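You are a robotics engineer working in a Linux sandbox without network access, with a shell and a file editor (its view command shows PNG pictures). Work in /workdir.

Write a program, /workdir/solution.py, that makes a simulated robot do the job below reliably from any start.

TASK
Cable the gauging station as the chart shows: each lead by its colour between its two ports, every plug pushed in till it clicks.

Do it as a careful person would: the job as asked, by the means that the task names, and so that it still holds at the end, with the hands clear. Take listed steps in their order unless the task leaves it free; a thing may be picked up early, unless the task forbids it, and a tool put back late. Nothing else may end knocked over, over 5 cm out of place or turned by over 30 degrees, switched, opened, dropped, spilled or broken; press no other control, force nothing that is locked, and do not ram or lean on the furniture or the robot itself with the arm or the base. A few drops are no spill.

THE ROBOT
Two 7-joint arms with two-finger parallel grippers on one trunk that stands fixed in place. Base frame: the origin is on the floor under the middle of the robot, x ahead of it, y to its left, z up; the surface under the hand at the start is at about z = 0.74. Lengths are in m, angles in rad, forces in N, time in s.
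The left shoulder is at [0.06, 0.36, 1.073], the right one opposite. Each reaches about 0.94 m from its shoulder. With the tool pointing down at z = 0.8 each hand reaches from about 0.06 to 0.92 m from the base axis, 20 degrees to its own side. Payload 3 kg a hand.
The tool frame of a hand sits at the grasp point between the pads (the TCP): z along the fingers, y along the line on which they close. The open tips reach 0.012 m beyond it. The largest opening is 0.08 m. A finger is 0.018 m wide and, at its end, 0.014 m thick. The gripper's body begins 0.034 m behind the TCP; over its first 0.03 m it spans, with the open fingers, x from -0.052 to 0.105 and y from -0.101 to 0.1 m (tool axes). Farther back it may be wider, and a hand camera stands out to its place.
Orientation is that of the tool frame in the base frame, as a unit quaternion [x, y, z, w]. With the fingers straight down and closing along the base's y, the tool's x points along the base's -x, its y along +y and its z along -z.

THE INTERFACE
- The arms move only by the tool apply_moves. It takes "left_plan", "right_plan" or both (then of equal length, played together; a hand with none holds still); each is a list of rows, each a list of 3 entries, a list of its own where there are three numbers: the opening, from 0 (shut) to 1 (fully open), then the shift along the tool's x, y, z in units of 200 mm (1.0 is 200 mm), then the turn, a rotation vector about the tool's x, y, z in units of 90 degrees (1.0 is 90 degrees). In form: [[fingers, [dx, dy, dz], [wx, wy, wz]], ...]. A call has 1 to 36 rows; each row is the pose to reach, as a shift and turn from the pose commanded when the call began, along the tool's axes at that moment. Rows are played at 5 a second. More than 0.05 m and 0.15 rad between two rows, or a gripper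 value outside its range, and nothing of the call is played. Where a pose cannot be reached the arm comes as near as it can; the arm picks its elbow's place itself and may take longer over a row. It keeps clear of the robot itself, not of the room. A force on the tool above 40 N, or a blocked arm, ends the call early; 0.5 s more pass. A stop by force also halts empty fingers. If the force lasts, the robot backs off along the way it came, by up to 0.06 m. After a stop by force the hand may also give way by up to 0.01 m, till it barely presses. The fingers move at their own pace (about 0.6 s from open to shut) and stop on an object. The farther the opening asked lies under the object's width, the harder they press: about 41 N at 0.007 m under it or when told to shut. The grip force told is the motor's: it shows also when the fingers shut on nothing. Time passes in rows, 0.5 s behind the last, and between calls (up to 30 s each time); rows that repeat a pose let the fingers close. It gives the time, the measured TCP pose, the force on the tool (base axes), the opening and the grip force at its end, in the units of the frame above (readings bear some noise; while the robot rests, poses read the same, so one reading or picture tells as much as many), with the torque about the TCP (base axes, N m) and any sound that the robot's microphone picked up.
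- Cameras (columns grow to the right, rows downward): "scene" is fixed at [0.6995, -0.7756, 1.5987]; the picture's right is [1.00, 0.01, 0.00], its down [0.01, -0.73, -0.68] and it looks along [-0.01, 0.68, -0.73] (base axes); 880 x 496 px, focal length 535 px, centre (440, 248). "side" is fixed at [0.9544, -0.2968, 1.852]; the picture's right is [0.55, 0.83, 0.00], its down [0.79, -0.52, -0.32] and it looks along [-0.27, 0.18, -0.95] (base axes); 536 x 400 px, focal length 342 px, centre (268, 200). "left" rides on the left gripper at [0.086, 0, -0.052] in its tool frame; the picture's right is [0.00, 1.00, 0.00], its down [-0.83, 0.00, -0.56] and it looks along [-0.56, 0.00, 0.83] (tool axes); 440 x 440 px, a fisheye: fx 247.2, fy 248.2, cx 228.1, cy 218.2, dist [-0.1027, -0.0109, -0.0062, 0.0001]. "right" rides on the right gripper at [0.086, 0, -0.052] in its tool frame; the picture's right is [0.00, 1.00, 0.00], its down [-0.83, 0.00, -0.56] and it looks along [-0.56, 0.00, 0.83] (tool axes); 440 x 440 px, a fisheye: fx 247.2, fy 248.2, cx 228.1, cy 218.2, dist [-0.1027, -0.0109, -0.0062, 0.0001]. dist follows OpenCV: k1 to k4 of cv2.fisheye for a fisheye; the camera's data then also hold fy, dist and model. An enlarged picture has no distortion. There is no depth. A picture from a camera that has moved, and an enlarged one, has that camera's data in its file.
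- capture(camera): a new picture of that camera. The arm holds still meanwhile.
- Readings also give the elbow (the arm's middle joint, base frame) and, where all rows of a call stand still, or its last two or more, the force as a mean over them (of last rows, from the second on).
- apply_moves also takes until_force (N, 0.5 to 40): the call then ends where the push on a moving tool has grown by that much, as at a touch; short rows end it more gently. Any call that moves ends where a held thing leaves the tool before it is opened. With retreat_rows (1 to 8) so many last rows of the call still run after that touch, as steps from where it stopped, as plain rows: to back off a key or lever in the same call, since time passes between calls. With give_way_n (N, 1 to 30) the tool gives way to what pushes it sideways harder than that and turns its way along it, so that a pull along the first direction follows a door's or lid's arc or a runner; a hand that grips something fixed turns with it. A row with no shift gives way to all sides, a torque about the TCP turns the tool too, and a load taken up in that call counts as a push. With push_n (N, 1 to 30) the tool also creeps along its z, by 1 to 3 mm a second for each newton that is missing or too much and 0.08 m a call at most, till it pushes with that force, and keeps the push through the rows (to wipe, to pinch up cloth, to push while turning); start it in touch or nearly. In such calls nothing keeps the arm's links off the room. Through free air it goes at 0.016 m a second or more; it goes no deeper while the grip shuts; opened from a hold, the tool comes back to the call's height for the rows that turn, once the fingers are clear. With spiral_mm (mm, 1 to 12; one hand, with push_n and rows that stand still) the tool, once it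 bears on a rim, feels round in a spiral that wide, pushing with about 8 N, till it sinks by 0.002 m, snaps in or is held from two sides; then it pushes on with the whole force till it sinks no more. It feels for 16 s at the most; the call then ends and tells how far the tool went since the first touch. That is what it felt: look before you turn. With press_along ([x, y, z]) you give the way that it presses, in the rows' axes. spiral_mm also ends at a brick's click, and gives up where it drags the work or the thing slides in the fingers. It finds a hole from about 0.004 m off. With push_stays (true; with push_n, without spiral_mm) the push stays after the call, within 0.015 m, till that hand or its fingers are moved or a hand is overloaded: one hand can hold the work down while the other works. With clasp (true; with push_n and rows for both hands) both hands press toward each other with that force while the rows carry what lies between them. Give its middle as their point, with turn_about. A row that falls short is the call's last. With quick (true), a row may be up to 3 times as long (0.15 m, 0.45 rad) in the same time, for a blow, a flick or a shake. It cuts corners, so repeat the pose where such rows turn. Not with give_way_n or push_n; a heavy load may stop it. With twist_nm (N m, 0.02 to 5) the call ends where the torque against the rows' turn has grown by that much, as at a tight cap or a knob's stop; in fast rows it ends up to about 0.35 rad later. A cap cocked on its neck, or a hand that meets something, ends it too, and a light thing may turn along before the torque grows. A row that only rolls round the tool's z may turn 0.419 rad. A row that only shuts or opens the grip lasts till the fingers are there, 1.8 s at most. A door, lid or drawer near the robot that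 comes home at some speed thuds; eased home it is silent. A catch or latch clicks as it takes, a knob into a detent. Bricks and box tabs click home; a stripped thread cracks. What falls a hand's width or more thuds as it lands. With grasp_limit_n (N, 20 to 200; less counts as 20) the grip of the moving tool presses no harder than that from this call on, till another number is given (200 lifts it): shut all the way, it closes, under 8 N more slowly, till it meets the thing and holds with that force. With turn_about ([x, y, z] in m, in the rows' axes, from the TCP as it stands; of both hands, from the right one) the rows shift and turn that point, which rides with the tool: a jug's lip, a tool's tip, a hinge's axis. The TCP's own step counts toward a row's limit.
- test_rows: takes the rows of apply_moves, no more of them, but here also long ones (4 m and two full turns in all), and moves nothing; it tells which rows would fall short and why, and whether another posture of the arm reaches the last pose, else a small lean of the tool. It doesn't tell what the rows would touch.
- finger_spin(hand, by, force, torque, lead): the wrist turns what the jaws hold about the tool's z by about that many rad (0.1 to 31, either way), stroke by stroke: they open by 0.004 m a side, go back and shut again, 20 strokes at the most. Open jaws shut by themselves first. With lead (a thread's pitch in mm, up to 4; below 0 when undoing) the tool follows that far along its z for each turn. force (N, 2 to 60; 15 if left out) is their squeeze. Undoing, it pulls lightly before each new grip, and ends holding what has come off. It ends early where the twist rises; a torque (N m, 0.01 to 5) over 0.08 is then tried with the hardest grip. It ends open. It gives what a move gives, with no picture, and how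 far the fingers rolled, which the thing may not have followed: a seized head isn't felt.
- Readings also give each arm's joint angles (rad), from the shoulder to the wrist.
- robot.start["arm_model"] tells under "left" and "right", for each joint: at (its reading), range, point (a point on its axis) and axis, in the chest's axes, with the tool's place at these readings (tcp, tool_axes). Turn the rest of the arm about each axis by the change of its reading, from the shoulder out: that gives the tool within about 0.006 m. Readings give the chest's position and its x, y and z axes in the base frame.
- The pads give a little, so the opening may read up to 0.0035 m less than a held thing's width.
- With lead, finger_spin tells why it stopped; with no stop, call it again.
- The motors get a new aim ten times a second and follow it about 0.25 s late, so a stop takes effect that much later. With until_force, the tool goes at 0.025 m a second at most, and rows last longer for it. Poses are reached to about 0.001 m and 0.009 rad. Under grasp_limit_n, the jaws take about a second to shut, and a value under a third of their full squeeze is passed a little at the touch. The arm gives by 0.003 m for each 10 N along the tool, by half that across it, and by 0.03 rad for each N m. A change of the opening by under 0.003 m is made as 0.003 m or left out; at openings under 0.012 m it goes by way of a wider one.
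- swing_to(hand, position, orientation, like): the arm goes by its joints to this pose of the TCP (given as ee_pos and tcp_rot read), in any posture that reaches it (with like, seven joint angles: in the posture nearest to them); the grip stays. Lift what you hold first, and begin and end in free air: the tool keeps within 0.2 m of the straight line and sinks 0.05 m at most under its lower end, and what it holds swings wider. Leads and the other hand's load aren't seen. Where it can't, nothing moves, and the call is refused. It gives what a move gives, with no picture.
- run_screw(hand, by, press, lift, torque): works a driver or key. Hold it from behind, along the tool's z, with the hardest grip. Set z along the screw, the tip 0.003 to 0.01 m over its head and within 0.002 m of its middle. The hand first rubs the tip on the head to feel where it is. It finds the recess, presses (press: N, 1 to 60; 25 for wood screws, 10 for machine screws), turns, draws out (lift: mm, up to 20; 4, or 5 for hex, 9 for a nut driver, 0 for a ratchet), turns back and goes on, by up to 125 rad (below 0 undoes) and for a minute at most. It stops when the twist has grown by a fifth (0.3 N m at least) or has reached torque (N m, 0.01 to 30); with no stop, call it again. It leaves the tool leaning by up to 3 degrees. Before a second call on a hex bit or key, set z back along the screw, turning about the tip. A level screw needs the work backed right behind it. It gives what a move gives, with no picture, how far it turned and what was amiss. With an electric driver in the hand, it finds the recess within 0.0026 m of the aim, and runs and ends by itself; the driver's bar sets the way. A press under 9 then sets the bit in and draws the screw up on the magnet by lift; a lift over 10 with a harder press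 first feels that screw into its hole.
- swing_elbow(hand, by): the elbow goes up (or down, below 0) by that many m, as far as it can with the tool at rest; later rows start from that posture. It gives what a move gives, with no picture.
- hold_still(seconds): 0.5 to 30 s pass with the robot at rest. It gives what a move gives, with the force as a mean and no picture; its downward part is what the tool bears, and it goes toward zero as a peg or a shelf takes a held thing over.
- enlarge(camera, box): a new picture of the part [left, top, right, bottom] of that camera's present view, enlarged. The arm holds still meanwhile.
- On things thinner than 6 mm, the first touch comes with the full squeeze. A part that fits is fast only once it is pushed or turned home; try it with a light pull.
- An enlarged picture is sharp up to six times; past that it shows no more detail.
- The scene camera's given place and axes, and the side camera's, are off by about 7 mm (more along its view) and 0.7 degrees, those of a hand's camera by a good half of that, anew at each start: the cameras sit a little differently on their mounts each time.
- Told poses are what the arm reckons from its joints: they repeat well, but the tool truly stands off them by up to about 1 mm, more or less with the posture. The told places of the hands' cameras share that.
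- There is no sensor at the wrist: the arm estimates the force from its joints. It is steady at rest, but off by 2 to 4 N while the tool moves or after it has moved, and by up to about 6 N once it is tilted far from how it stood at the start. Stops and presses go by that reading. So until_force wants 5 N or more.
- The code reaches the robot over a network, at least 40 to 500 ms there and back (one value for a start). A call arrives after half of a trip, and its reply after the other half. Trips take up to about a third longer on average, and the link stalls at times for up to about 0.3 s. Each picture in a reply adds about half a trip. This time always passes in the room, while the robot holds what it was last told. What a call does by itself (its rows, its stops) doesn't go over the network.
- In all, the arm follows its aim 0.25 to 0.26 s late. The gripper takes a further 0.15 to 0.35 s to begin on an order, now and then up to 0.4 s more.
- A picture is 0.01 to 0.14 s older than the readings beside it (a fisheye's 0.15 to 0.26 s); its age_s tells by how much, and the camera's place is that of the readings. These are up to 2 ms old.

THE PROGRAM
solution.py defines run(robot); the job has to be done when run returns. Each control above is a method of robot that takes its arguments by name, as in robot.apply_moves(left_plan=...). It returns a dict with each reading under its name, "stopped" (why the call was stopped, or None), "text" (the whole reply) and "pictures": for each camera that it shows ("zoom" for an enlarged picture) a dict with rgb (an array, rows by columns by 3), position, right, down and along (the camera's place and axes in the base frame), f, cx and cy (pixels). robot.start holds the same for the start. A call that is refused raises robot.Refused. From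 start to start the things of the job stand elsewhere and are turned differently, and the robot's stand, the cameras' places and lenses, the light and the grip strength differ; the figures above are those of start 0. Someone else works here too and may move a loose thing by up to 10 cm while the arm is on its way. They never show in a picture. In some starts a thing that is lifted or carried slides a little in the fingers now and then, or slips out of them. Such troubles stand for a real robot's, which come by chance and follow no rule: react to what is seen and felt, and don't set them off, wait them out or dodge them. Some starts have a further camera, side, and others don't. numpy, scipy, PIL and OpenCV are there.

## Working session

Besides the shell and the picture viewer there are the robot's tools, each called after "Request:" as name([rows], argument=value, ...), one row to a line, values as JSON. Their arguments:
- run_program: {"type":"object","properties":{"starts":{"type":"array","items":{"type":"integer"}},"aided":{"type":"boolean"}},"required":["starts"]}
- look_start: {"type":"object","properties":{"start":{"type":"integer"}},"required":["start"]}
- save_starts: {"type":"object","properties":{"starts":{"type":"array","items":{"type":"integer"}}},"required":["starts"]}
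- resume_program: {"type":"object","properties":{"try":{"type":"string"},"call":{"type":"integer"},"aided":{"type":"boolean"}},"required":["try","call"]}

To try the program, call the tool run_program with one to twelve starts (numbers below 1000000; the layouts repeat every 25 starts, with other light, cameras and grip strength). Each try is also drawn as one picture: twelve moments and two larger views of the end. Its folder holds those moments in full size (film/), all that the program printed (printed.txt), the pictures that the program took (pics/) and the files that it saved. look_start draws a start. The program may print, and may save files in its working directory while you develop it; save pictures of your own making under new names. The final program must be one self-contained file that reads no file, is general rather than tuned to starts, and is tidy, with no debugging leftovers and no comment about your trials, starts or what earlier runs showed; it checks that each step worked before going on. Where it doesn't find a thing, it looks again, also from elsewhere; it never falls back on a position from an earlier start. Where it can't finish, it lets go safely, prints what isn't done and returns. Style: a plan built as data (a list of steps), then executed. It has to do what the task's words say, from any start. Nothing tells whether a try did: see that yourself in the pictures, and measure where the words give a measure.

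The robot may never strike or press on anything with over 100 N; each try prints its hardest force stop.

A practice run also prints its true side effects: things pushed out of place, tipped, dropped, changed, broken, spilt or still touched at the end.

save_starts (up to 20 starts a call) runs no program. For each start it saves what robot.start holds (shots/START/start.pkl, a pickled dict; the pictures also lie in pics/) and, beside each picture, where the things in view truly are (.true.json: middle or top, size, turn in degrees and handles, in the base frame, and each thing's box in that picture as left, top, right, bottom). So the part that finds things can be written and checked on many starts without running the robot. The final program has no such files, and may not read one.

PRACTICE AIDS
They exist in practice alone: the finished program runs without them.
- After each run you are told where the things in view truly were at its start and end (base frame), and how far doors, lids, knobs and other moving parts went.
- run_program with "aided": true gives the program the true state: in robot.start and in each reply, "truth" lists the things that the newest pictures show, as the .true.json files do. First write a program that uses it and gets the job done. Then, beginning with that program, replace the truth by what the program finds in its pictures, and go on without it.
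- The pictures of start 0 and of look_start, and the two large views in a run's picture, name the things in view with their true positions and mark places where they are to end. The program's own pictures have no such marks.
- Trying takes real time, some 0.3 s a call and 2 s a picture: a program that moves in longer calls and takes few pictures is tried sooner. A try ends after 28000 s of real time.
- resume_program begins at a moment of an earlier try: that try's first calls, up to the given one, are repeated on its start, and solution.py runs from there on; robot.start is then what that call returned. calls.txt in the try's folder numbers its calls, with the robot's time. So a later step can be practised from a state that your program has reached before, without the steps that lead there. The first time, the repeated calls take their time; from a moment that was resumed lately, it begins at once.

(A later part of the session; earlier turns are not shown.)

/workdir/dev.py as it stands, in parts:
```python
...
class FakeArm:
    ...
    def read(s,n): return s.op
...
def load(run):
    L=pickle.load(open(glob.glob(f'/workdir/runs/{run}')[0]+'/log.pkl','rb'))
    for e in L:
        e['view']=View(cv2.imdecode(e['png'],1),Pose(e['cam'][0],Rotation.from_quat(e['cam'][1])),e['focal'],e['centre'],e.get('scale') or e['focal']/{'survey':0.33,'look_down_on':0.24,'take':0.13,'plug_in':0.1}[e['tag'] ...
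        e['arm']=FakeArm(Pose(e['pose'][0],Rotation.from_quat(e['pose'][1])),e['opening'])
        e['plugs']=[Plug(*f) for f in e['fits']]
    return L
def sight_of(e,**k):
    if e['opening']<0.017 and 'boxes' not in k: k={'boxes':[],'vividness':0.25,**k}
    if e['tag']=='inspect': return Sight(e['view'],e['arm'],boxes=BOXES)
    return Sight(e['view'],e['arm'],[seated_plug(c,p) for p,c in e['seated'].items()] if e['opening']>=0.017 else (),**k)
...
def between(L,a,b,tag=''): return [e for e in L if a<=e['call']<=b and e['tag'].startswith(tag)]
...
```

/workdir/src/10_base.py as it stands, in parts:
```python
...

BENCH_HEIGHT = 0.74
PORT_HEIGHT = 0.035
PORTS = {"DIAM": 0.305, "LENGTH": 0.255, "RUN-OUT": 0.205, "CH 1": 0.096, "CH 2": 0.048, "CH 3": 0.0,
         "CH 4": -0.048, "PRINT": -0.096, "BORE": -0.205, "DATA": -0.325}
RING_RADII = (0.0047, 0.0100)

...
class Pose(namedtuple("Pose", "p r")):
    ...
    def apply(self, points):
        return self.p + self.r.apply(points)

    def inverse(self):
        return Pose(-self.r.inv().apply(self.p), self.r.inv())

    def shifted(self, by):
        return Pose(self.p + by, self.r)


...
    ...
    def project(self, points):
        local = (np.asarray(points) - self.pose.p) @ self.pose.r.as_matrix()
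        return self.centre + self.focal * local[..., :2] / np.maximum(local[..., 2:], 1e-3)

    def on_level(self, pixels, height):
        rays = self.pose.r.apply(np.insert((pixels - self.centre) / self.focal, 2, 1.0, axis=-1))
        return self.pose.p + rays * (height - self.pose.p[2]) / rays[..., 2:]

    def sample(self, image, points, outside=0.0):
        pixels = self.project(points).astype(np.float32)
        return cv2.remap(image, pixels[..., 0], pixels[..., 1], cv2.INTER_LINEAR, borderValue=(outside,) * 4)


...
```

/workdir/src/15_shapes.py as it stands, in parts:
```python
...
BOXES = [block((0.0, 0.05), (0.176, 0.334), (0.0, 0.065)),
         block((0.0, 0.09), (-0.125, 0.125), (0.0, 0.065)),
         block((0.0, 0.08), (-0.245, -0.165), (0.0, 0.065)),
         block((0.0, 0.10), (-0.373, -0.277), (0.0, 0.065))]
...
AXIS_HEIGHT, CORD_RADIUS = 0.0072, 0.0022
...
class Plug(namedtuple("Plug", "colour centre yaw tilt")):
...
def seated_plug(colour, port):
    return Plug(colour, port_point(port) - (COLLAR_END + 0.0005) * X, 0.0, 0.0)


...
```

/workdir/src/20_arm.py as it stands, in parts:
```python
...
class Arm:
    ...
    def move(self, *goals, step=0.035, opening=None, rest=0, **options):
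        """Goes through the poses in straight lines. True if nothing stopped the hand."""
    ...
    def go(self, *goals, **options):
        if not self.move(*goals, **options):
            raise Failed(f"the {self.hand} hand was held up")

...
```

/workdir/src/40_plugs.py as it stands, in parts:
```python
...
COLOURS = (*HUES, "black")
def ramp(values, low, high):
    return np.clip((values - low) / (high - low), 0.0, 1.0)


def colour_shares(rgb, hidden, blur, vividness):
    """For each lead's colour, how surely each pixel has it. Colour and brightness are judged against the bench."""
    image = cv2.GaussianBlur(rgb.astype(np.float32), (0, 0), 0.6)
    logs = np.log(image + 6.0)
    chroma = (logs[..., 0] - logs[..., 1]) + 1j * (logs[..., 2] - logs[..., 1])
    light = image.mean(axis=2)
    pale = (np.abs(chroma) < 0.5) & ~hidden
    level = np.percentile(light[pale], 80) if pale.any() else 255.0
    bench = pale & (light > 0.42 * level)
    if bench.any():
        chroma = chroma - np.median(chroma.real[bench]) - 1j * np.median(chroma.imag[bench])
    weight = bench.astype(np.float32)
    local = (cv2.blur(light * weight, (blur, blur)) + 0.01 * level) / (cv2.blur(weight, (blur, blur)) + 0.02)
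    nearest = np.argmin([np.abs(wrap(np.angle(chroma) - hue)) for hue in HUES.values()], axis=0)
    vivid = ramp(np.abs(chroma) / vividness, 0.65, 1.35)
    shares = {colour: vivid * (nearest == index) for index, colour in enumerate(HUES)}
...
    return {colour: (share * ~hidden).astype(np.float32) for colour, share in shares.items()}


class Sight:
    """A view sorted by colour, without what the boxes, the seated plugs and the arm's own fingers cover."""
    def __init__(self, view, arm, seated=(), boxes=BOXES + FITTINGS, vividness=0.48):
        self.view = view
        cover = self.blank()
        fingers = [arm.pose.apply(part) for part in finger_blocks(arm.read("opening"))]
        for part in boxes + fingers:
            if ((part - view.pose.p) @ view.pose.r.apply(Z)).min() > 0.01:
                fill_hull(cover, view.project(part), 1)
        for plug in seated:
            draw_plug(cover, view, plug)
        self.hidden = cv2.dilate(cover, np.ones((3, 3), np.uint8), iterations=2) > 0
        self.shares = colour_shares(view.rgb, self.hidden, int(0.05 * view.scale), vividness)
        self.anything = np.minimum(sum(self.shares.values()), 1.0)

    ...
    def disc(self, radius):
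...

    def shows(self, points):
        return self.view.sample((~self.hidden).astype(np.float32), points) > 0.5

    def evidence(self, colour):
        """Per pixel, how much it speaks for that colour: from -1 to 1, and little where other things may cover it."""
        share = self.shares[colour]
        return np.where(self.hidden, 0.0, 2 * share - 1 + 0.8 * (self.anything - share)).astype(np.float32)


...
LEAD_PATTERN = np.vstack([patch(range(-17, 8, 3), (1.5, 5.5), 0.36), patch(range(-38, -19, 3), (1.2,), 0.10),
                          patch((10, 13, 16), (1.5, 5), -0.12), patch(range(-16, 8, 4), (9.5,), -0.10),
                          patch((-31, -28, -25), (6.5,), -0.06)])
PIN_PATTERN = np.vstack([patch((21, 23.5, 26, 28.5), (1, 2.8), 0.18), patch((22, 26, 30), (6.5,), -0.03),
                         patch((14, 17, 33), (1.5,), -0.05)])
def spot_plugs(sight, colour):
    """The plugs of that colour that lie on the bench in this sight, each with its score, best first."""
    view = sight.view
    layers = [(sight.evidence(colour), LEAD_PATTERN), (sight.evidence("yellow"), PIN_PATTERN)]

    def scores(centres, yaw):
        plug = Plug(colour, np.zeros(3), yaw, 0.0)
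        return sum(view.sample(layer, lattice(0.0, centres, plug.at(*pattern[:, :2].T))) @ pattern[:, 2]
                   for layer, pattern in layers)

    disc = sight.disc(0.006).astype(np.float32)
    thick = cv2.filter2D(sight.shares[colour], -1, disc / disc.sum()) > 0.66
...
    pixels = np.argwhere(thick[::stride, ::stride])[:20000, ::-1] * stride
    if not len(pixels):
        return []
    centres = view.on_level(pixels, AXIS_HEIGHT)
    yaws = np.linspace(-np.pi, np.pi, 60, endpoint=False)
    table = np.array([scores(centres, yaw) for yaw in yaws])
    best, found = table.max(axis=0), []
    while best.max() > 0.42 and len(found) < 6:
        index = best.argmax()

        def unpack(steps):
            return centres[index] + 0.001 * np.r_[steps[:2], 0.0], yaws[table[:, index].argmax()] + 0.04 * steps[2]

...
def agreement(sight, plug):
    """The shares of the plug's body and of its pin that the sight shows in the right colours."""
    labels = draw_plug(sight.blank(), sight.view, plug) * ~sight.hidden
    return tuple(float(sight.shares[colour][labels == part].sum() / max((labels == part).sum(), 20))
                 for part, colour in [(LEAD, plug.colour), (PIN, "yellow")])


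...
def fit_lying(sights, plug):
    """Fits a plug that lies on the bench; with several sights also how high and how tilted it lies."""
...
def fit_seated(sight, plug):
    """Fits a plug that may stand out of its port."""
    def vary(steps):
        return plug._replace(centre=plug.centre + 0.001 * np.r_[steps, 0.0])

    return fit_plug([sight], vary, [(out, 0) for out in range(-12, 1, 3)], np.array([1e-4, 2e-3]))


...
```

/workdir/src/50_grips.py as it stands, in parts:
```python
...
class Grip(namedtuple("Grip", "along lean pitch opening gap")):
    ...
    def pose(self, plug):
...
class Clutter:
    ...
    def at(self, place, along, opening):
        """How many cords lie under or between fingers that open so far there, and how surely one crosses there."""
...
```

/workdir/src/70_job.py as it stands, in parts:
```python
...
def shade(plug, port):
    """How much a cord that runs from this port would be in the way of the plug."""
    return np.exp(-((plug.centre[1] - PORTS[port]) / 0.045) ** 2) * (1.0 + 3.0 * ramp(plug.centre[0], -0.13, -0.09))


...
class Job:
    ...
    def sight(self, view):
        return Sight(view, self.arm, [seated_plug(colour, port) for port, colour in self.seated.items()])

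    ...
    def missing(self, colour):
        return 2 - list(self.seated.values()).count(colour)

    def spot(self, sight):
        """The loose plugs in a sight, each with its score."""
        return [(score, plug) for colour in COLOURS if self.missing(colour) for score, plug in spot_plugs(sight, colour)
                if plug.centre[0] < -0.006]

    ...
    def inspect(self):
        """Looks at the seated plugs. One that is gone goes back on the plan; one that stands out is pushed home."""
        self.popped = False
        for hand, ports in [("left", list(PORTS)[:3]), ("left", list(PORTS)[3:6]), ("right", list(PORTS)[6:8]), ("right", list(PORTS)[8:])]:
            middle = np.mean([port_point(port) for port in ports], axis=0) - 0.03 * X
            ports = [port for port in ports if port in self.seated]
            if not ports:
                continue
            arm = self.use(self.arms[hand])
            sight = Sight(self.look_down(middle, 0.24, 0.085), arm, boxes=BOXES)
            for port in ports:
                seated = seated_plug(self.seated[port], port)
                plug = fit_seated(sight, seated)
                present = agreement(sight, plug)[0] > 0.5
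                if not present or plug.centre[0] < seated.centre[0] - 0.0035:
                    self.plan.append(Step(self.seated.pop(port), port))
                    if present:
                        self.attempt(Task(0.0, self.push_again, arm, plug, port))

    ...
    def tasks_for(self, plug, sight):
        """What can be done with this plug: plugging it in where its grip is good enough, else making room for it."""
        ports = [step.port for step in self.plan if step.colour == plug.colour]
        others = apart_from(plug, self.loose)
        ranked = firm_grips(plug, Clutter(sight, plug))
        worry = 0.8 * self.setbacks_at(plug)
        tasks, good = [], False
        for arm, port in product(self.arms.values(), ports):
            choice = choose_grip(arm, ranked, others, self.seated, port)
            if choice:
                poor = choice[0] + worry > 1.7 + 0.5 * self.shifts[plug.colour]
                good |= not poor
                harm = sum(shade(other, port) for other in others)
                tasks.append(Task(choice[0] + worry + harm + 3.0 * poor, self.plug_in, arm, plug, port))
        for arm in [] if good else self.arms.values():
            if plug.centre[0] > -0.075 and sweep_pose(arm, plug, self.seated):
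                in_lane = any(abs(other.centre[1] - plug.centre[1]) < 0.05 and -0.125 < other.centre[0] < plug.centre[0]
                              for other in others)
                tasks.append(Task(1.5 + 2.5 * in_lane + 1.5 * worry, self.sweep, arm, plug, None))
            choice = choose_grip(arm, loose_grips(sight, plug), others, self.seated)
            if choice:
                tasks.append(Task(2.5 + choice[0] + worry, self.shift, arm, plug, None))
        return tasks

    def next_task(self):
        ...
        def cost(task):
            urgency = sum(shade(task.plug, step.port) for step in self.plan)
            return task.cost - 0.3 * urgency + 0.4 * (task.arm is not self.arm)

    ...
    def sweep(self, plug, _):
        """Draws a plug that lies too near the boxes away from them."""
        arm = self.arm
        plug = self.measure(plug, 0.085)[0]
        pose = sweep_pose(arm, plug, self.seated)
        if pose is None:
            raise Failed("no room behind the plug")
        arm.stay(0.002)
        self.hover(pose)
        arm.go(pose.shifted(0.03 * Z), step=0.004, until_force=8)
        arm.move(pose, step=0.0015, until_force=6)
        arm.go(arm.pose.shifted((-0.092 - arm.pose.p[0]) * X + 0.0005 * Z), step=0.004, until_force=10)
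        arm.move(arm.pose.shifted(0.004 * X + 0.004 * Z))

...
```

View /workdir/v/a.png

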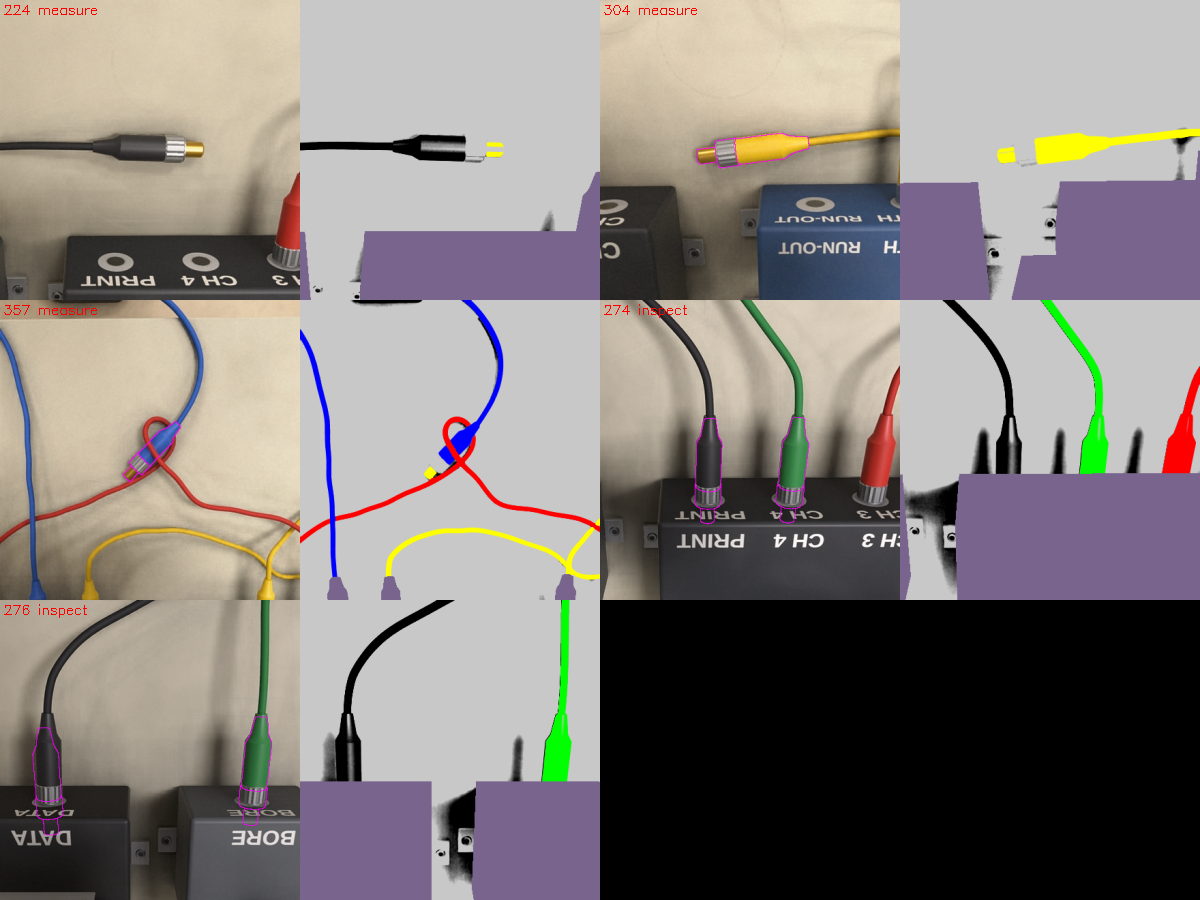

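```bash
cd /workdir && cat > t5.py <<'EOF'
from dev import *
L=load('013_start15')
for e in between(L,222,256,'measure'):
    s=sight_of(e); print(e['call'],[(round(a,2),p.centre,round(np.degrees(p.yaw))) for a,p in spot_plugs(s,'black')], (s.shares['black']>0.6).sum(), s.view.scale)
for e in between(L,140,157,'survey'):
    s=sight_of(e); print(e['call'],[(c,round(a,2),np.round(p.centre[:2]*1000)) for c in COLOURS for a,p in spot_plugs(s,c)])
for viv in (0.48,0.3):
  R={}
  for r in ['013_start4','013_start7','013_start15']:
    for e in load(r):
        if e['tag']=='inspect':
            s=Sight(e['view'],e['arm'],boxes=[],vividness=viv)
            for p in e['plugs']:
                port=min(PORTS,key=lambda n:abs(PORTS[n]-p.centre[1])); q=seated_plug(p.colour,port); f=fit_seated(s,q)
                R.setdefault(p.colour,[]).append(round(1000*(f.centre[0]-q.centre[0]),1))
  print({k:[float(x) for x in v] for k,v in R.items()})
EOF
python t5.py
```

```text
224 [] 4278 2583.221433355712
240 [] 4243 2586.380581815911
254 [] 4342 2607.6882740366345
145 [('green', np.float64(0.78), array([-191., -110.]))]
147 [('yellow', np.float64(0.81), array([-64., 166.])), ('yellow', np.float64(0.7), array([-24., 173.])), ('blue', np.float64(0.85), array([-223.,  176.])), ('blue', np.float64(0.77), array([-170.,  157.]))]
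149 []
151 [('yellow', np.float64(0.86), array([-63., 164.])), ('yellow', np.float64(0.77), array([-22., 171.])), ('blue', np.float64(0.99), array([-223.,  173.])), ('blue', np.float64(0.87), array([-169.,  154.])), ('black', np.float64(0.52), array([-299.,  401.])), ('black', np.float64(0.51), array([-292.,  327.])), ('black', np.float64(0.47), array([-296.,  363.]))]
153 [('green', np.float64(0.75), array([-191., -109.])), ('black', np.float64(0.51), array([-406., -130.]))]
155 [('yellow', np.float64(0.82), array([-64., 165.])), ('blue', np.float64(0.88), array([-223.,  174.])), ('blue', np.float64(0.81), array([-169.,  155.])), ('black', np.float64(0.59), array([-58., -78.])), ('black', np.float64(0.49), array([-406.,   27.])), ('black', np.float64(0.47), array([-407.,   86.]))]
157 [('yellow', np.float64(0.65), array([-24., 174.])), ('yellow', np.float64(0.63), array([-64., 166.])), ('green', np.float64(0.93), array([-192., -111.])), ('black', np.float64(0.85), array([-58., -77.]))]
{'red': [1.3, 0.7, 0.4, 0.6, 0.8, 1.2], 'yellow': [1.3, 0.6, 0.8, 1.5, 1.4, 1.7], 'blue': [1.2, 0.5, 1.0, 1.3, 1.1, 1.8], 'green': [0.5, 0.4, 2.0, 1.3, 1.0, 0.5], 'black': [1.4, 1.6, 2.0, 1.8, 2.0, 0.7]}
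{'red': [1.7, 0.9, 1.2, 0.7, 1.4, 1.5], 'yellow': [1.1, 0.6, 1.0, 1.1, 1.3, 1.9], 'blue': [1.8, 0.7, 1.2, 1.3, 1.4, 1.5], 'green': [0.9, 0.7, 1.3, 1.3, 0.6, 0.7], 'black': [1.4, 1.6, 2.0, 1.8, 2.0, 0.7]}
```

```bash
cd /workdir && cat > t5.py <<'EOF'
from dev import *
L=load('013_start15')
e=between(L,222,256,'measure')[0]; s=sight_of(e); v=s.view
print(v.pose.p, v.on_level(np.array([225.,217]),0.0072))
p=fit_lying([s],Plug('black',np.array([-0.057,-0.077,0.0072]),1.55,0)); print(p,agreement(s,p))
for layer,pat in [(s.evidence('black'),LEAD_PATTERN),(s.evidence('yellow'),PIN_PATTERN)]:
    print(v.sample(layer,p.at(*pat[:,:2].T)[None])[0]@pat[:,2])
disc=s.disc(0.006).astype(np.float32); f=cv2.filter2D(s.shares['black'],-1,disc/disc.sum()); print(f.max(),disc.shape)
print(np.round(s.shares['black'][195:240:2,205],2)); print(v.rgb[195:240:3,205].T)
EOF
python t5.py
```

```text
[-0.1332 -0.1129  0.2555] [-0.0578 -0.074   0.0072]
Plug(colour='black', centre=array([-0.0578, -0.077 ,  0.0072]), yaw=np.float64(1.5319280518086675), tilt=np.float64(0.0)) (0.7781306393045775, 0.530117767025726)
0.5089706669588174
0.047130314409732824
0.91333914 (31, 31)
[0.   0.12 0.99 1.   1.   1.   0.78 0.57 0.36 0.3  0.24 0.09 0.19 0.57 0.94 1.   1.   1.   1.   1.   0.94 0.   0.  ]
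[[147  87  58  60  73  89  92  96  97  71  55  46  37  44 161]
 [138  80  55  56  70  84  87  93  92  68  52  43  37  39 153]
 [120  70  50  54  70  82  86  91  90  68  52  43  34  35 134]]
```

```bash
cd /workdir && cat > ed.py <<'EOF'
def sub(p,a,b):
    s=open(p).read(); assert s.count(a)==1,(p,a,s.count(a)); open(p,'w').write(s.replace(a,b))
EOF
python - <<'EOF'
from ed import sub
sub('src/40_plugs.py','''    shares["black"] = ramp(light / local, 0.62, 0.38) * ramp(np.abs(chroma) / vividness, 1.25, 0.85)
''','''    dull = ramp(np.abs(chroma) / vividness, 1.25, 0.85)
    dark = (ramp(light / local, 0.62, 0.38) * dull * ~hidden).astype(np.float32)
    glossy = np.minimum(cv2.morphologyEx(dark, cv2.MORPH_CLOSE, disc(0.003 * scale)), ramp(light / local, 0.9, 0.7) * dull)
    shares["black"] = np.maximum(dark, glossy)
''')
sub('src/40_plugs.py','def colour_shares(rgb, hidden, blur, vividness):','''def disc(radius):
    return cv2.getStructuringElement(cv2.MORPH_ELLIPSE, (2 * max(round(radius), 1) + 1,) * 2)


def colour_shares(rgb, hidden, scale, vividness):''')
sub('src/40_plugs.py','''    weight = bench.astype(np.float32)
    local = (cv2.blur(light * weight, (blur, blur)) + 0.01 * level) / (cv2.blur(weight, (blur, blur)) + 0.02)''','''    weight, window = bench.astype(np.float32), (int(0.05 * scale),) * 2
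    local = (cv2.blur(light * weight, window) + 0.01 * level) / (cv2.blur(weight, window) + 0.02)''')
sub('src/40_plugs.py','int(0.05 * view.scale), vividness)','view.scale, vividness)')
sub('src/40_plugs.py','''        return cv2.getStructuringElement(cv2.MORPH_ELLIPSE, (2 * max(round(radius * self.view.scale), 1) + 1,) * 2)''','''        return disc(radius * self.view.scale)''')
sub('src/40_plugs.py','''    disc = sight.disc(0.006).astype(np.float32)
    thick = cv2.filter2D(sight.shares[colour], -1, disc / disc.sum()) > 0.66
    stride = max(round(0.0015 * view.scale), 1)
    pixels = np.argwhere(thick[::stride, ::stride])[:20000, ::-1] * stride
    if not len(pixels):
        return []
    centres = view.on_level(pixels, AXIS_HEIGHT)
''','''    kernel = sight.disc(0.006).astype(np.float32)
    thick = cv2.filter2D(sight.shares[colour], -1, kernel / kernel.sum()) > 0.56
    stride = max(round(0.0015 * view.scale), 1)
    centres = view.on_level(np.argwhere(thick[::stride, ::stride])[:, ::-1] * stride, AXIS_HEIGHT)
    centres = centres[(centres[:, 0] > BENCH_EDGE - 0.012) & (centres[:, 0] < -0.006)][:20000]
    if not len(centres):
        return []
''')
sub('src/10_base.py','BENCH_HEIGHT = 0.74\n','BENCH_HEIGHT, BENCH_EDGE = 0.74, -0.27\n')
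sub('src/70_job.py','''        return [(score, plug) for colour in COLOURS if self.missing(colour) for score, plug in spot_plugs(sight, colour)
                if plug.centre[0] < -0.006]''','''        return [found for colour in COLOURS if self.missing(colour) for found in spot_plugs(sight, colour)]''')
sub('src/70_job.py','arm, boxes=BOXES)','arm, boxes=[])')
sub('src/70_job.py','seated.centre[0] - 0.0035','seated.centre[0] - 0.0025')
sub('src/70_job.py','''        arm.go(arm.pose.shifted((-0.092 - arm.pose.p[0]) * X + 0.0005 * Z), step=0.004, until_force=10)''','''        start = arm.pose.shifted(0.001 * Z)
        arm.move(start, start.shifted((-0.092 - start.p[0]) * X + 0.002 * Z), step=0.004, until_force=18)''')
sub('src/70_job.py','''                harm = sum(shade(other, port) for other in others)
''','''                harm = sum(shade(other, port) for other in others)
                if port in READOUT_PORTS:
                    harm += sum(1.5 + 4.0 * ramp(-twin.centre[0], 0.12, 0.2) for twin in others if twin.colour == plug.colour)
''')
sub('src/70_job.py','''            urgency = sum(shade(task.plug, step.port) for step in self.plan)
            return task.cost - 0.3 * urgency + 0.4 * (task.arm is not self.arm)''','''            urgency = (0.3 * sum(shade(task.plug, step.port) for step in self.plan)
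                       + 6.0 * ramp(task.plug.centre[0] - BENCH_EDGE, 0.1, 0.01) ** 2)
            return task.cost - urgency + 0.4 * (task.arm is not self.arm)''')
sub('src/10_base.py','RING_RADII =','READOUT_PORTS = ("CH 1", "CH 2", "CH 3", "CH 4", "PRINT")\nRING_RADII =')
sub('dev.py','boxes=BOXES)','boxes=[])')
EOF
cat > t6.py <<'EOF'
# spotting statistics against truth over logged surveys
from dev import *
T={};F={};edges=[]
for r in sys.argv[1:]:
  for d in sorted(glob.glob(f'runs/{r}*')):
    L=load(d[5:]); n=0
    for e in L:
        if e['tag'] not in('survey','measure') or not e['truth']: continue
        n+=1
        if n%3: continue
        s=sight_of(e); st=Pose(e['station'][0],Rotation.from_quat(e['station'][1])).inverse(); tr=e['truth']; tr=tr['things'] if isinstance(tr,dict) else tr
        for c in COLOURS:
            tp=[st.apply(t['centre']) for t in tr if t['name']==c+' plug']; tp=[p for p in tp if 0<p[2]<0.025]
            fd=spot_plugs(s,c)
            for p in tp:
                px=s.view.project(p); m=0.035*s.view.scale
                if px.min()>m and px.max()<440-m and s.shows(p[None,None])[0,0]:
                    sc=max([a for a,q in fd if np.linalg.norm((q.centre-p)[:2])<0.008],default=0); T.setdefault(c,[]).append(sc)
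                    if sc<0.55: print('weak',d[5:],e['call'],c,np.round(p,3),round(sc,2))
            for a,q in fd:
                if all(np.linalg.norm((q.centre-p)[:2])>0.012 for p in tp) and 20<s.view.project(q.centre).min() and s.view.project(q.centre).max()<420: F.setdefault(c,[]).append((round(float(a),2),d[9:],e['call']))
for c in T: print(c,len(T[c]),np.round(np.percentile(T[c],[0,10,50]),2),'false',len(F.get(c,[])),sorted(F.get(c,[]))[::-1][:3])
EOF
time python t6.py 013
```

```text
red 12 [0.88 0.95 0.99] false 0 []
black 25 [0.69 0.76 0.9 ] false 0 []
blue 21 [0.74 0.76 0.91] false 0 []
green 16 [0.75 0.81 0.93] false 0 []
yellow 19 [0.69 0.74 0.92] false 0 []
real	0m10.322s
user	0m10.348s
sys	0m0.116s
```

```bash
cd /workdir && ls && wc -l src/*.py && cat build.sh && cat src/10_base.py src/15_shapes.py src/20_arm.py
```

```text
__pycache__
a.py
build.sh
cal0.pkl
dev.py
dev_collect.py
dev_log.py
ed.py
lib0.py
mont.py
pics
runs
shots
showlog.py
solution.py
src
start0
summ.py
t1.py
t2.py
t3.py
t4.py
t5.py
t6.py
tile.py
tr.py
v
   93 src/10_base.py
   77 src/15_shapes.py
  124 src/20_arm.py
  111 src/30_station.py
  210 src/40_plugs.py
  160 src/50_grips.py
  383 src/70_job.py
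 1158 total
#!/bin/bash
cd /workdir; cat src/*.py ${1:+$1} > solution.py; python -m py_compile solution.py && python -m pyflakes solution.py 2>/dev/null | head
"""Cable the gauging station as its chart shows.

Lengths are in metres and angles in radians. Most of the work is done in the station frame: its origin lies
on the bench under port CH 3, x points into the boxes, y to the left along their fronts and z up.
"""
from collections import namedtuple
from itertools import product

import cv2
import numpy as np
from scipy import ndimage
from scipy.optimize import least_squares, minimize
from scipy.spatial.transform import Rotation

# ------------------------------------------------------------------------------------------- the hardware

BENCH_HEIGHT, BENCH_EDGE = 0.74, -0.27
PORT_HEIGHT = 0.035
PORTS = {"DIAM": 0.305, "LENGTH": 0.255, "RUN-OUT": 0.205, "CH 1": 0.096, "CH 2": 0.048, "CH 3": 0.0,
         "CH 4": -0.048, "PRINT": -0.096, "BORE": -0.205, "DATA": -0.325}
READOUT_PORTS = ("CH 1", "CH 2", "CH 3", "CH 4", "PRINT")
RING_RADII = (0.0047, 0.0100)

FULL_OPENING = 0.08
SIDES = {"left": 1.0, "right": -1.0}
X, Y, Z = np.eye(3)


class Failed(Exception):
    """A step did not work out."""


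def port_point(name):
    return np.array([0.0, PORTS[name], PORT_HEIGHT])


def heading(yaw, tilt=0.0):
    return np.array([np.cos(yaw) * np.cos(tilt), np.sin(yaw) * np.cos(tilt), np.sin(tilt)])


def wrap(angle):
    return (angle + np.pi) % (2 * np.pi) - np.pi


def attitude(yaw=0.0, pitch=0.0, lean=0.0):
    """Fingers down and the camera behind them, pitched forward, leant about the heading, turned to it."""
    return Rotation.from_euler("ZXY", [yaw, lean, np.pi - pitch])


class Pose(namedtuple("Pose", "p r")):
    def __matmul__(self, other):
        return Pose(self.apply(other.p), self.r * other.r)

    def apply(self, points):
        return self.p + self.r.apply(points)

    def inverse(self):
        return Pose(-self.r.inv().apply(self.p), self.r.inv())

    def shifted(self, by):
        return Pose(self.p + by, self.r)


def level_pose(x, y, z, yaw):
    return Pose(np.array([x, y, z]), Rotation.from_rotvec(yaw * Z))


def camera_pose(picture):
    axes = np.column_stack([picture["right"], picture["down"], picture["along"]])
    return Pose(np.array(picture["position"], float), Rotation.from_matrix(axes))


class View(namedtuple("View", "rgb pose focal centre scale")):
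    """A picture without distortion, the pose of its camera, and its pixels per metre where it is aimed."""

    def project(self, points):
        local = (np.asarray(points) - self.pose.p) @ self.pose.r.as_matrix()
        return self.centre + self.focal * local[..., :2] / np.maximum(local[..., 2:], 1e-3)

    def on_level(self, pixels, height):
        rays = self.pose.r.apply(np.insert((pixels - self.centre) / self.focal, 2, 1.0, axis=-1))
        return self.pose.p + rays * (height - self.pose.p[2]) / rays[..., 2:]

    def sample(self, image, points, outside=0.0):
        pixels = self.project(points).astype(np.float32)
        return cv2.remap(image, pixels[..., 0], pixels[..., 1], cv2.INTER_LINEAR, borderValue=(outside,) * 4)


def lattice(origin, rows, columns):
    """The points origin + row + column, for two lists of vectors."""
    return origin + rows[:, None, :] + columns[None, :, :]


# ---------------------------------------------------------------------------------------------- the shapes

def block(xs, ys, zs):
    return np.array([[x, y, z] for x in xs for y in ys for z in zs])


BOXES = [block((0.0, 0.05), (0.176, 0.334), (0.0, 0.065)),
         block((0.0, 0.09), (-0.125, 0.125), (0.0, 0.065)),
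         block((0.0, 0.08), (-0.245, -0.165), (0.0, 0.065)),
         block((0.0, 0.10), (-0.373, -0.277), (0.0, 0.065))]
FITTINGS = [block((0.066, 0.10), (-0.108, 0.108), (0.0, 0.16)),
            block((0.041, 0.07), (-0.22, -0.19), (0.0, 0.12)),
            block((0.040, 0.10), (-0.365, -0.285), (0.0, 0.088)),
            block((0.050, 0.09), (0.15, 0.36), (0.0, 0.068)),
            block((0.090, 0.22), (0.15, 0.36), (0.0, 0.17))]

# A plug from its cord to its pin: where each section starts and ends along the axis, with the radii there.
LEAD, COLLAR, PIN = 1, 2, 3
SECTIONS = [(LEAD, (-0.032, 0.0031), (-0.023, 0.0046)),
            (LEAD, (-0.023, 0.0046), (-0.018, 0.0070)),
            (LEAD, (-0.018, 0.0070), (0.008, 0.0070)),
            (COLLAR, (0.008, 0.0075), (0.019, 0.0075)),
            (PIN, (0.019, 0.0040), (0.0305, 0.0040))]
TAIL, COLLAR_END, TIP = -0.032, 0.019, 0.0305
AXIS_HEIGHT, CORD_RADIUS = 0.0072, 0.0022

FINGER_END, FINGER_THICKNESS, FINGER_HALF_WIDTH = 0.012, 0.014, 0.009


class Plug(namedtuple("Plug", "colour centre yaw tilt")):
    @property
    def axis(self):
        return heading(self.yaw, self.tilt)

    def at(self, along, across=0.0):
        return self.centre + np.multiply.outer(along, self.axis) + np.multiply.outer(across, heading(self.yaw + np.pi / 2))

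    def moved(self, motion):
        axis = motion.r.apply(self.axis)
        return Plug(self.colour, motion.apply(self.centre), np.arctan2(axis[1], axis[0]), np.arcsin(axis[2]))


def seated_plug(colour, port):
    return Plug(colour, port_point(port) - (COLLAR_END + 0.0005) * X, 0.0, 0.0)


def finger_blocks(opening):
    """The convex parts of both fingers, in the tool frame."""
    parts = []
    for side in (-1.0, 1.0):
        def slab(inner, outer, z):
            return block((-FINGER_HALF_WIDTH, FINGER_HALF_WIDTH), side * (opening / 2 + np.array([inner, outer])), [z])

        parts += [np.vstack([slab(0.0, FINGER_THICKNESS, FINGER_END), slab(0.0, FINGER_THICKNESS, -0.006)]),
                  np.vstack([slab(0.008, FINGER_THICKNESS, -0.006), slab(0.018, 0.026, -0.024)]),
                  np.vstack([slab(0.012, 0.026, -0.024), slab(0.012, 0.026, -0.037)])]
    return parts


def fill_hull(image, pixels, value):
    hull = cv2.convexHull(np.round(np.clip(pixels, -1e5, 1e5) * 16).astype(np.int32))
    cv2.fillConvexPoly(image, hull, value, shift=4)


def draw_plug(image, view, plug, swell=0.0):
    """Paints each part of the plug with its number, as the view would show it."""
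    across = heading(plug.yaw + np.pi / 2)
    angles = np.linspace(0.0, 2 * np.pi, 24, endpoint=False)
    circle = np.outer(np.cos(angles), across) + np.outer(np.sin(angles), np.cross(plug.axis, across))
    ends = np.array([section[1:] for section in SECTIONS])
    rims = view.project(plug.at(ends[..., 0])[:, :, None] + (ends[..., 1, None, None] + swell) * circle)
    nearest = (view.pose.p - plug.centre) @ plug.axis
    for index in np.argsort(-np.maximum(ends[:, 0, 0] - nearest, nearest - ends[:, 1, 0])):
        fill_hull(image, rims[index].reshape(-1, 2), SECTIONS[index][0])
    return image


# ------------------------------------------------------------------------------------------------ the arms

class Arm:
    """One arm with its hand camera. It keeps its own measure of where the station stands."""

    ROWS = 36

    def __init__(self, robot, hand, on_sound):
        self.robot, self.hand, self.side, self.on_sound = robot, hand, SIDES[hand], on_sound
        self.reading = robot.start
        self.lens = robot.start["pictures"][hand]
        self.station = level_pose(0.0, 0.0, BENCH_HEIGHT, 0.0)
        self.told_mount = self.base_pose.inverse() @ camera_pose(self.lens)
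        self.mount_error = level_pose(0.0, 0.0, 0.0, 0.0)
        self.opening = FULL_OPENING
        self.parked = False

    @property
    def base_pose(self):
        return Pose(np.array(self.read("ee_pos")), Rotation.from_quat(self.read("tcp_rot")))

    @property
    def pose(self):
        return self.station.inverse() @ self.base_pose

    @property
    def mount(self):
        return self.told_mount @ self.mount_error

    @property
    def shoulder(self):
        return self.station.inverse().apply(self.robot.start["chest position"] + np.array([0.06, self.side * 0.36, 0.0]))

    def read(self, name):
        return self.reading[f"{self.hand}_{name}"]

    def heard(self, sound):
        return any(line.startswith("heard") and sound in line for line in self.reading["text"].splitlines())

    def reaches(self, pose):
        """Whether the arm is long enough for this pose and its wrist can turn to it."""
        down, back = pose.r.apply(Z), (self.station.r * pose.r).apply(X)
        wrist = pose.p - 0.207 * down - self.shoulder
        span = np.hypot(wrist @ down, np.linalg.norm(np.cross(wrist, down)) - 0.088)
        return span < 0.70 and -3.0 < self.side * np.arctan2(-back[1], -back[0]) < 1.4

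    def play(self, rows, **options):
        """Plays one call. True if nothing stopped it."""
        self.parked = False
        self.reading = self.robot.apply_moves(**{f"{self.hand}_plan": rows}, **options)
        self.on_sound(self)
        return not self.reading["stopped"]

    def row(self, offset):
        turn = offset.r.as_rotvec() / (np.pi / 2)
        return [self.opening / FULL_OPENING, (offset.p / 0.2).tolist(), turn.tolist()]

    def move(self, *goals, step=0.035, opening=None, rest=0, **options):
        """Goes through the poses in straight lines. True if nothing stopped the hand."""
        if opening is not None:
            self.opening = opening
        path, last = [], self.pose
        for goal in goals:
            turn = (last.r.inv() * goal.r).as_rotvec()
            count = int(np.ceil(max(np.linalg.norm(goal.p - last.p) / step, np.linalg.norm(turn) / 0.12, 1)))
            path += [Pose(last.p + (goal.p - last.p) * share, last.r * Rotation.from_rotvec(turn * share))
                     for share in np.arange(1, count + 1) / count]
            last = goal
        path += [last] * rest
        for first in range(0, len(path), self.ROWS):
            part, back = path[first:first + self.ROWS], self.pose.inverse()
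            if not (self.play([self.row(back @ pose) for pose in part], **options) and self.is_at(part[-1])):
                return False
        return True

    def is_at(self, pose):
        miss = self.pose.inverse() @ pose
        return np.linalg.norm(miss.p) < 0.007 and miss.r.magnitude() < 0.05

    def go(self, *goals, **options):
        if not self.move(*goals, **options):
            raise Failed(f"the {self.hand} hand was held up")

    def stay(self, opening, rows=3, **options):
        self.opening = opening
        return self.play([self.row(level_pose(0.0, 0.0, 0.0, 0.0))] * rows, **options)

    def pose_for_camera(self, position, rotation):
        return Pose(position - rotation.apply(self.mount.p), rotation)

    def pose_looking_at(self, target, distance, rotation):
        return self.pose_for_camera(target - distance * (rotation * self.mount.r).apply(Z), rotation)

    def pose_over(self, target, height):
        """A pose within reach from which the camera looks down on the target, as steeply as it can."""
        home = (self.shoulder - target) * [1, 1, 0]
        for back in np.arange(0.01, 0.3, 0.015):
            camera = target + back * home / np.linalg.norm(home) + height * Z
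            pose = self.pose_for_camera(camera, attitude(pitch=1.5 * back - 0.3))
            if self.reaches(pose.shifted(0.015 * X)):
                break
        return pose

    def enlarge(self, centre, half):
        """The picture of a square about the camera's axis, given in tangents of the angles of view."""
        corners = np.array(centre) + half * np.array([[-1, -1], [1, -1], [-1, 1], [1, 1]])
        lens = self.lens
        matrix = np.array([[lens["f"], 0, lens["cx"]], [0, lens["fy"], lens["cy"]], [0, 0, 1]])
        pixels = cv2.fisheye.distortPoints(corners[None], matrix, np.array(lens["dist"]))[0]
        limits = np.tile(lens["rgb"].shape[1::-1], 2)
        box = [pixels[[0, 2], 0].max(), pixels[[0, 1], 1].max(), pixels[[1, 3], 0].min(), pixels[[2, 3], 1].min()]
        box = np.clip(np.round(box), 0, limits).astype(int).tolist()
        return self.robot.enlarge(camera=self.hand, box=box)["pictures"]["zoom"]

    def view_of(self, picture, distance=0.3):
        pose = self.station.inverse() @ camera_pose(picture) @ self.mount_error
        return View(picture["rgb"], pose, picture["f"], np.array([picture["cx"], picture["cy"]]), picture["f"] / distance)

    def look(self, target, radius):
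        """An enlarged view of what lies within the radius of the target."""
        local = (self.pose @ self.mount).inverse().apply(target)
        return self.view_of(self.enlarge(local[:2] / local[2], radius / local[2]), local[2])
```

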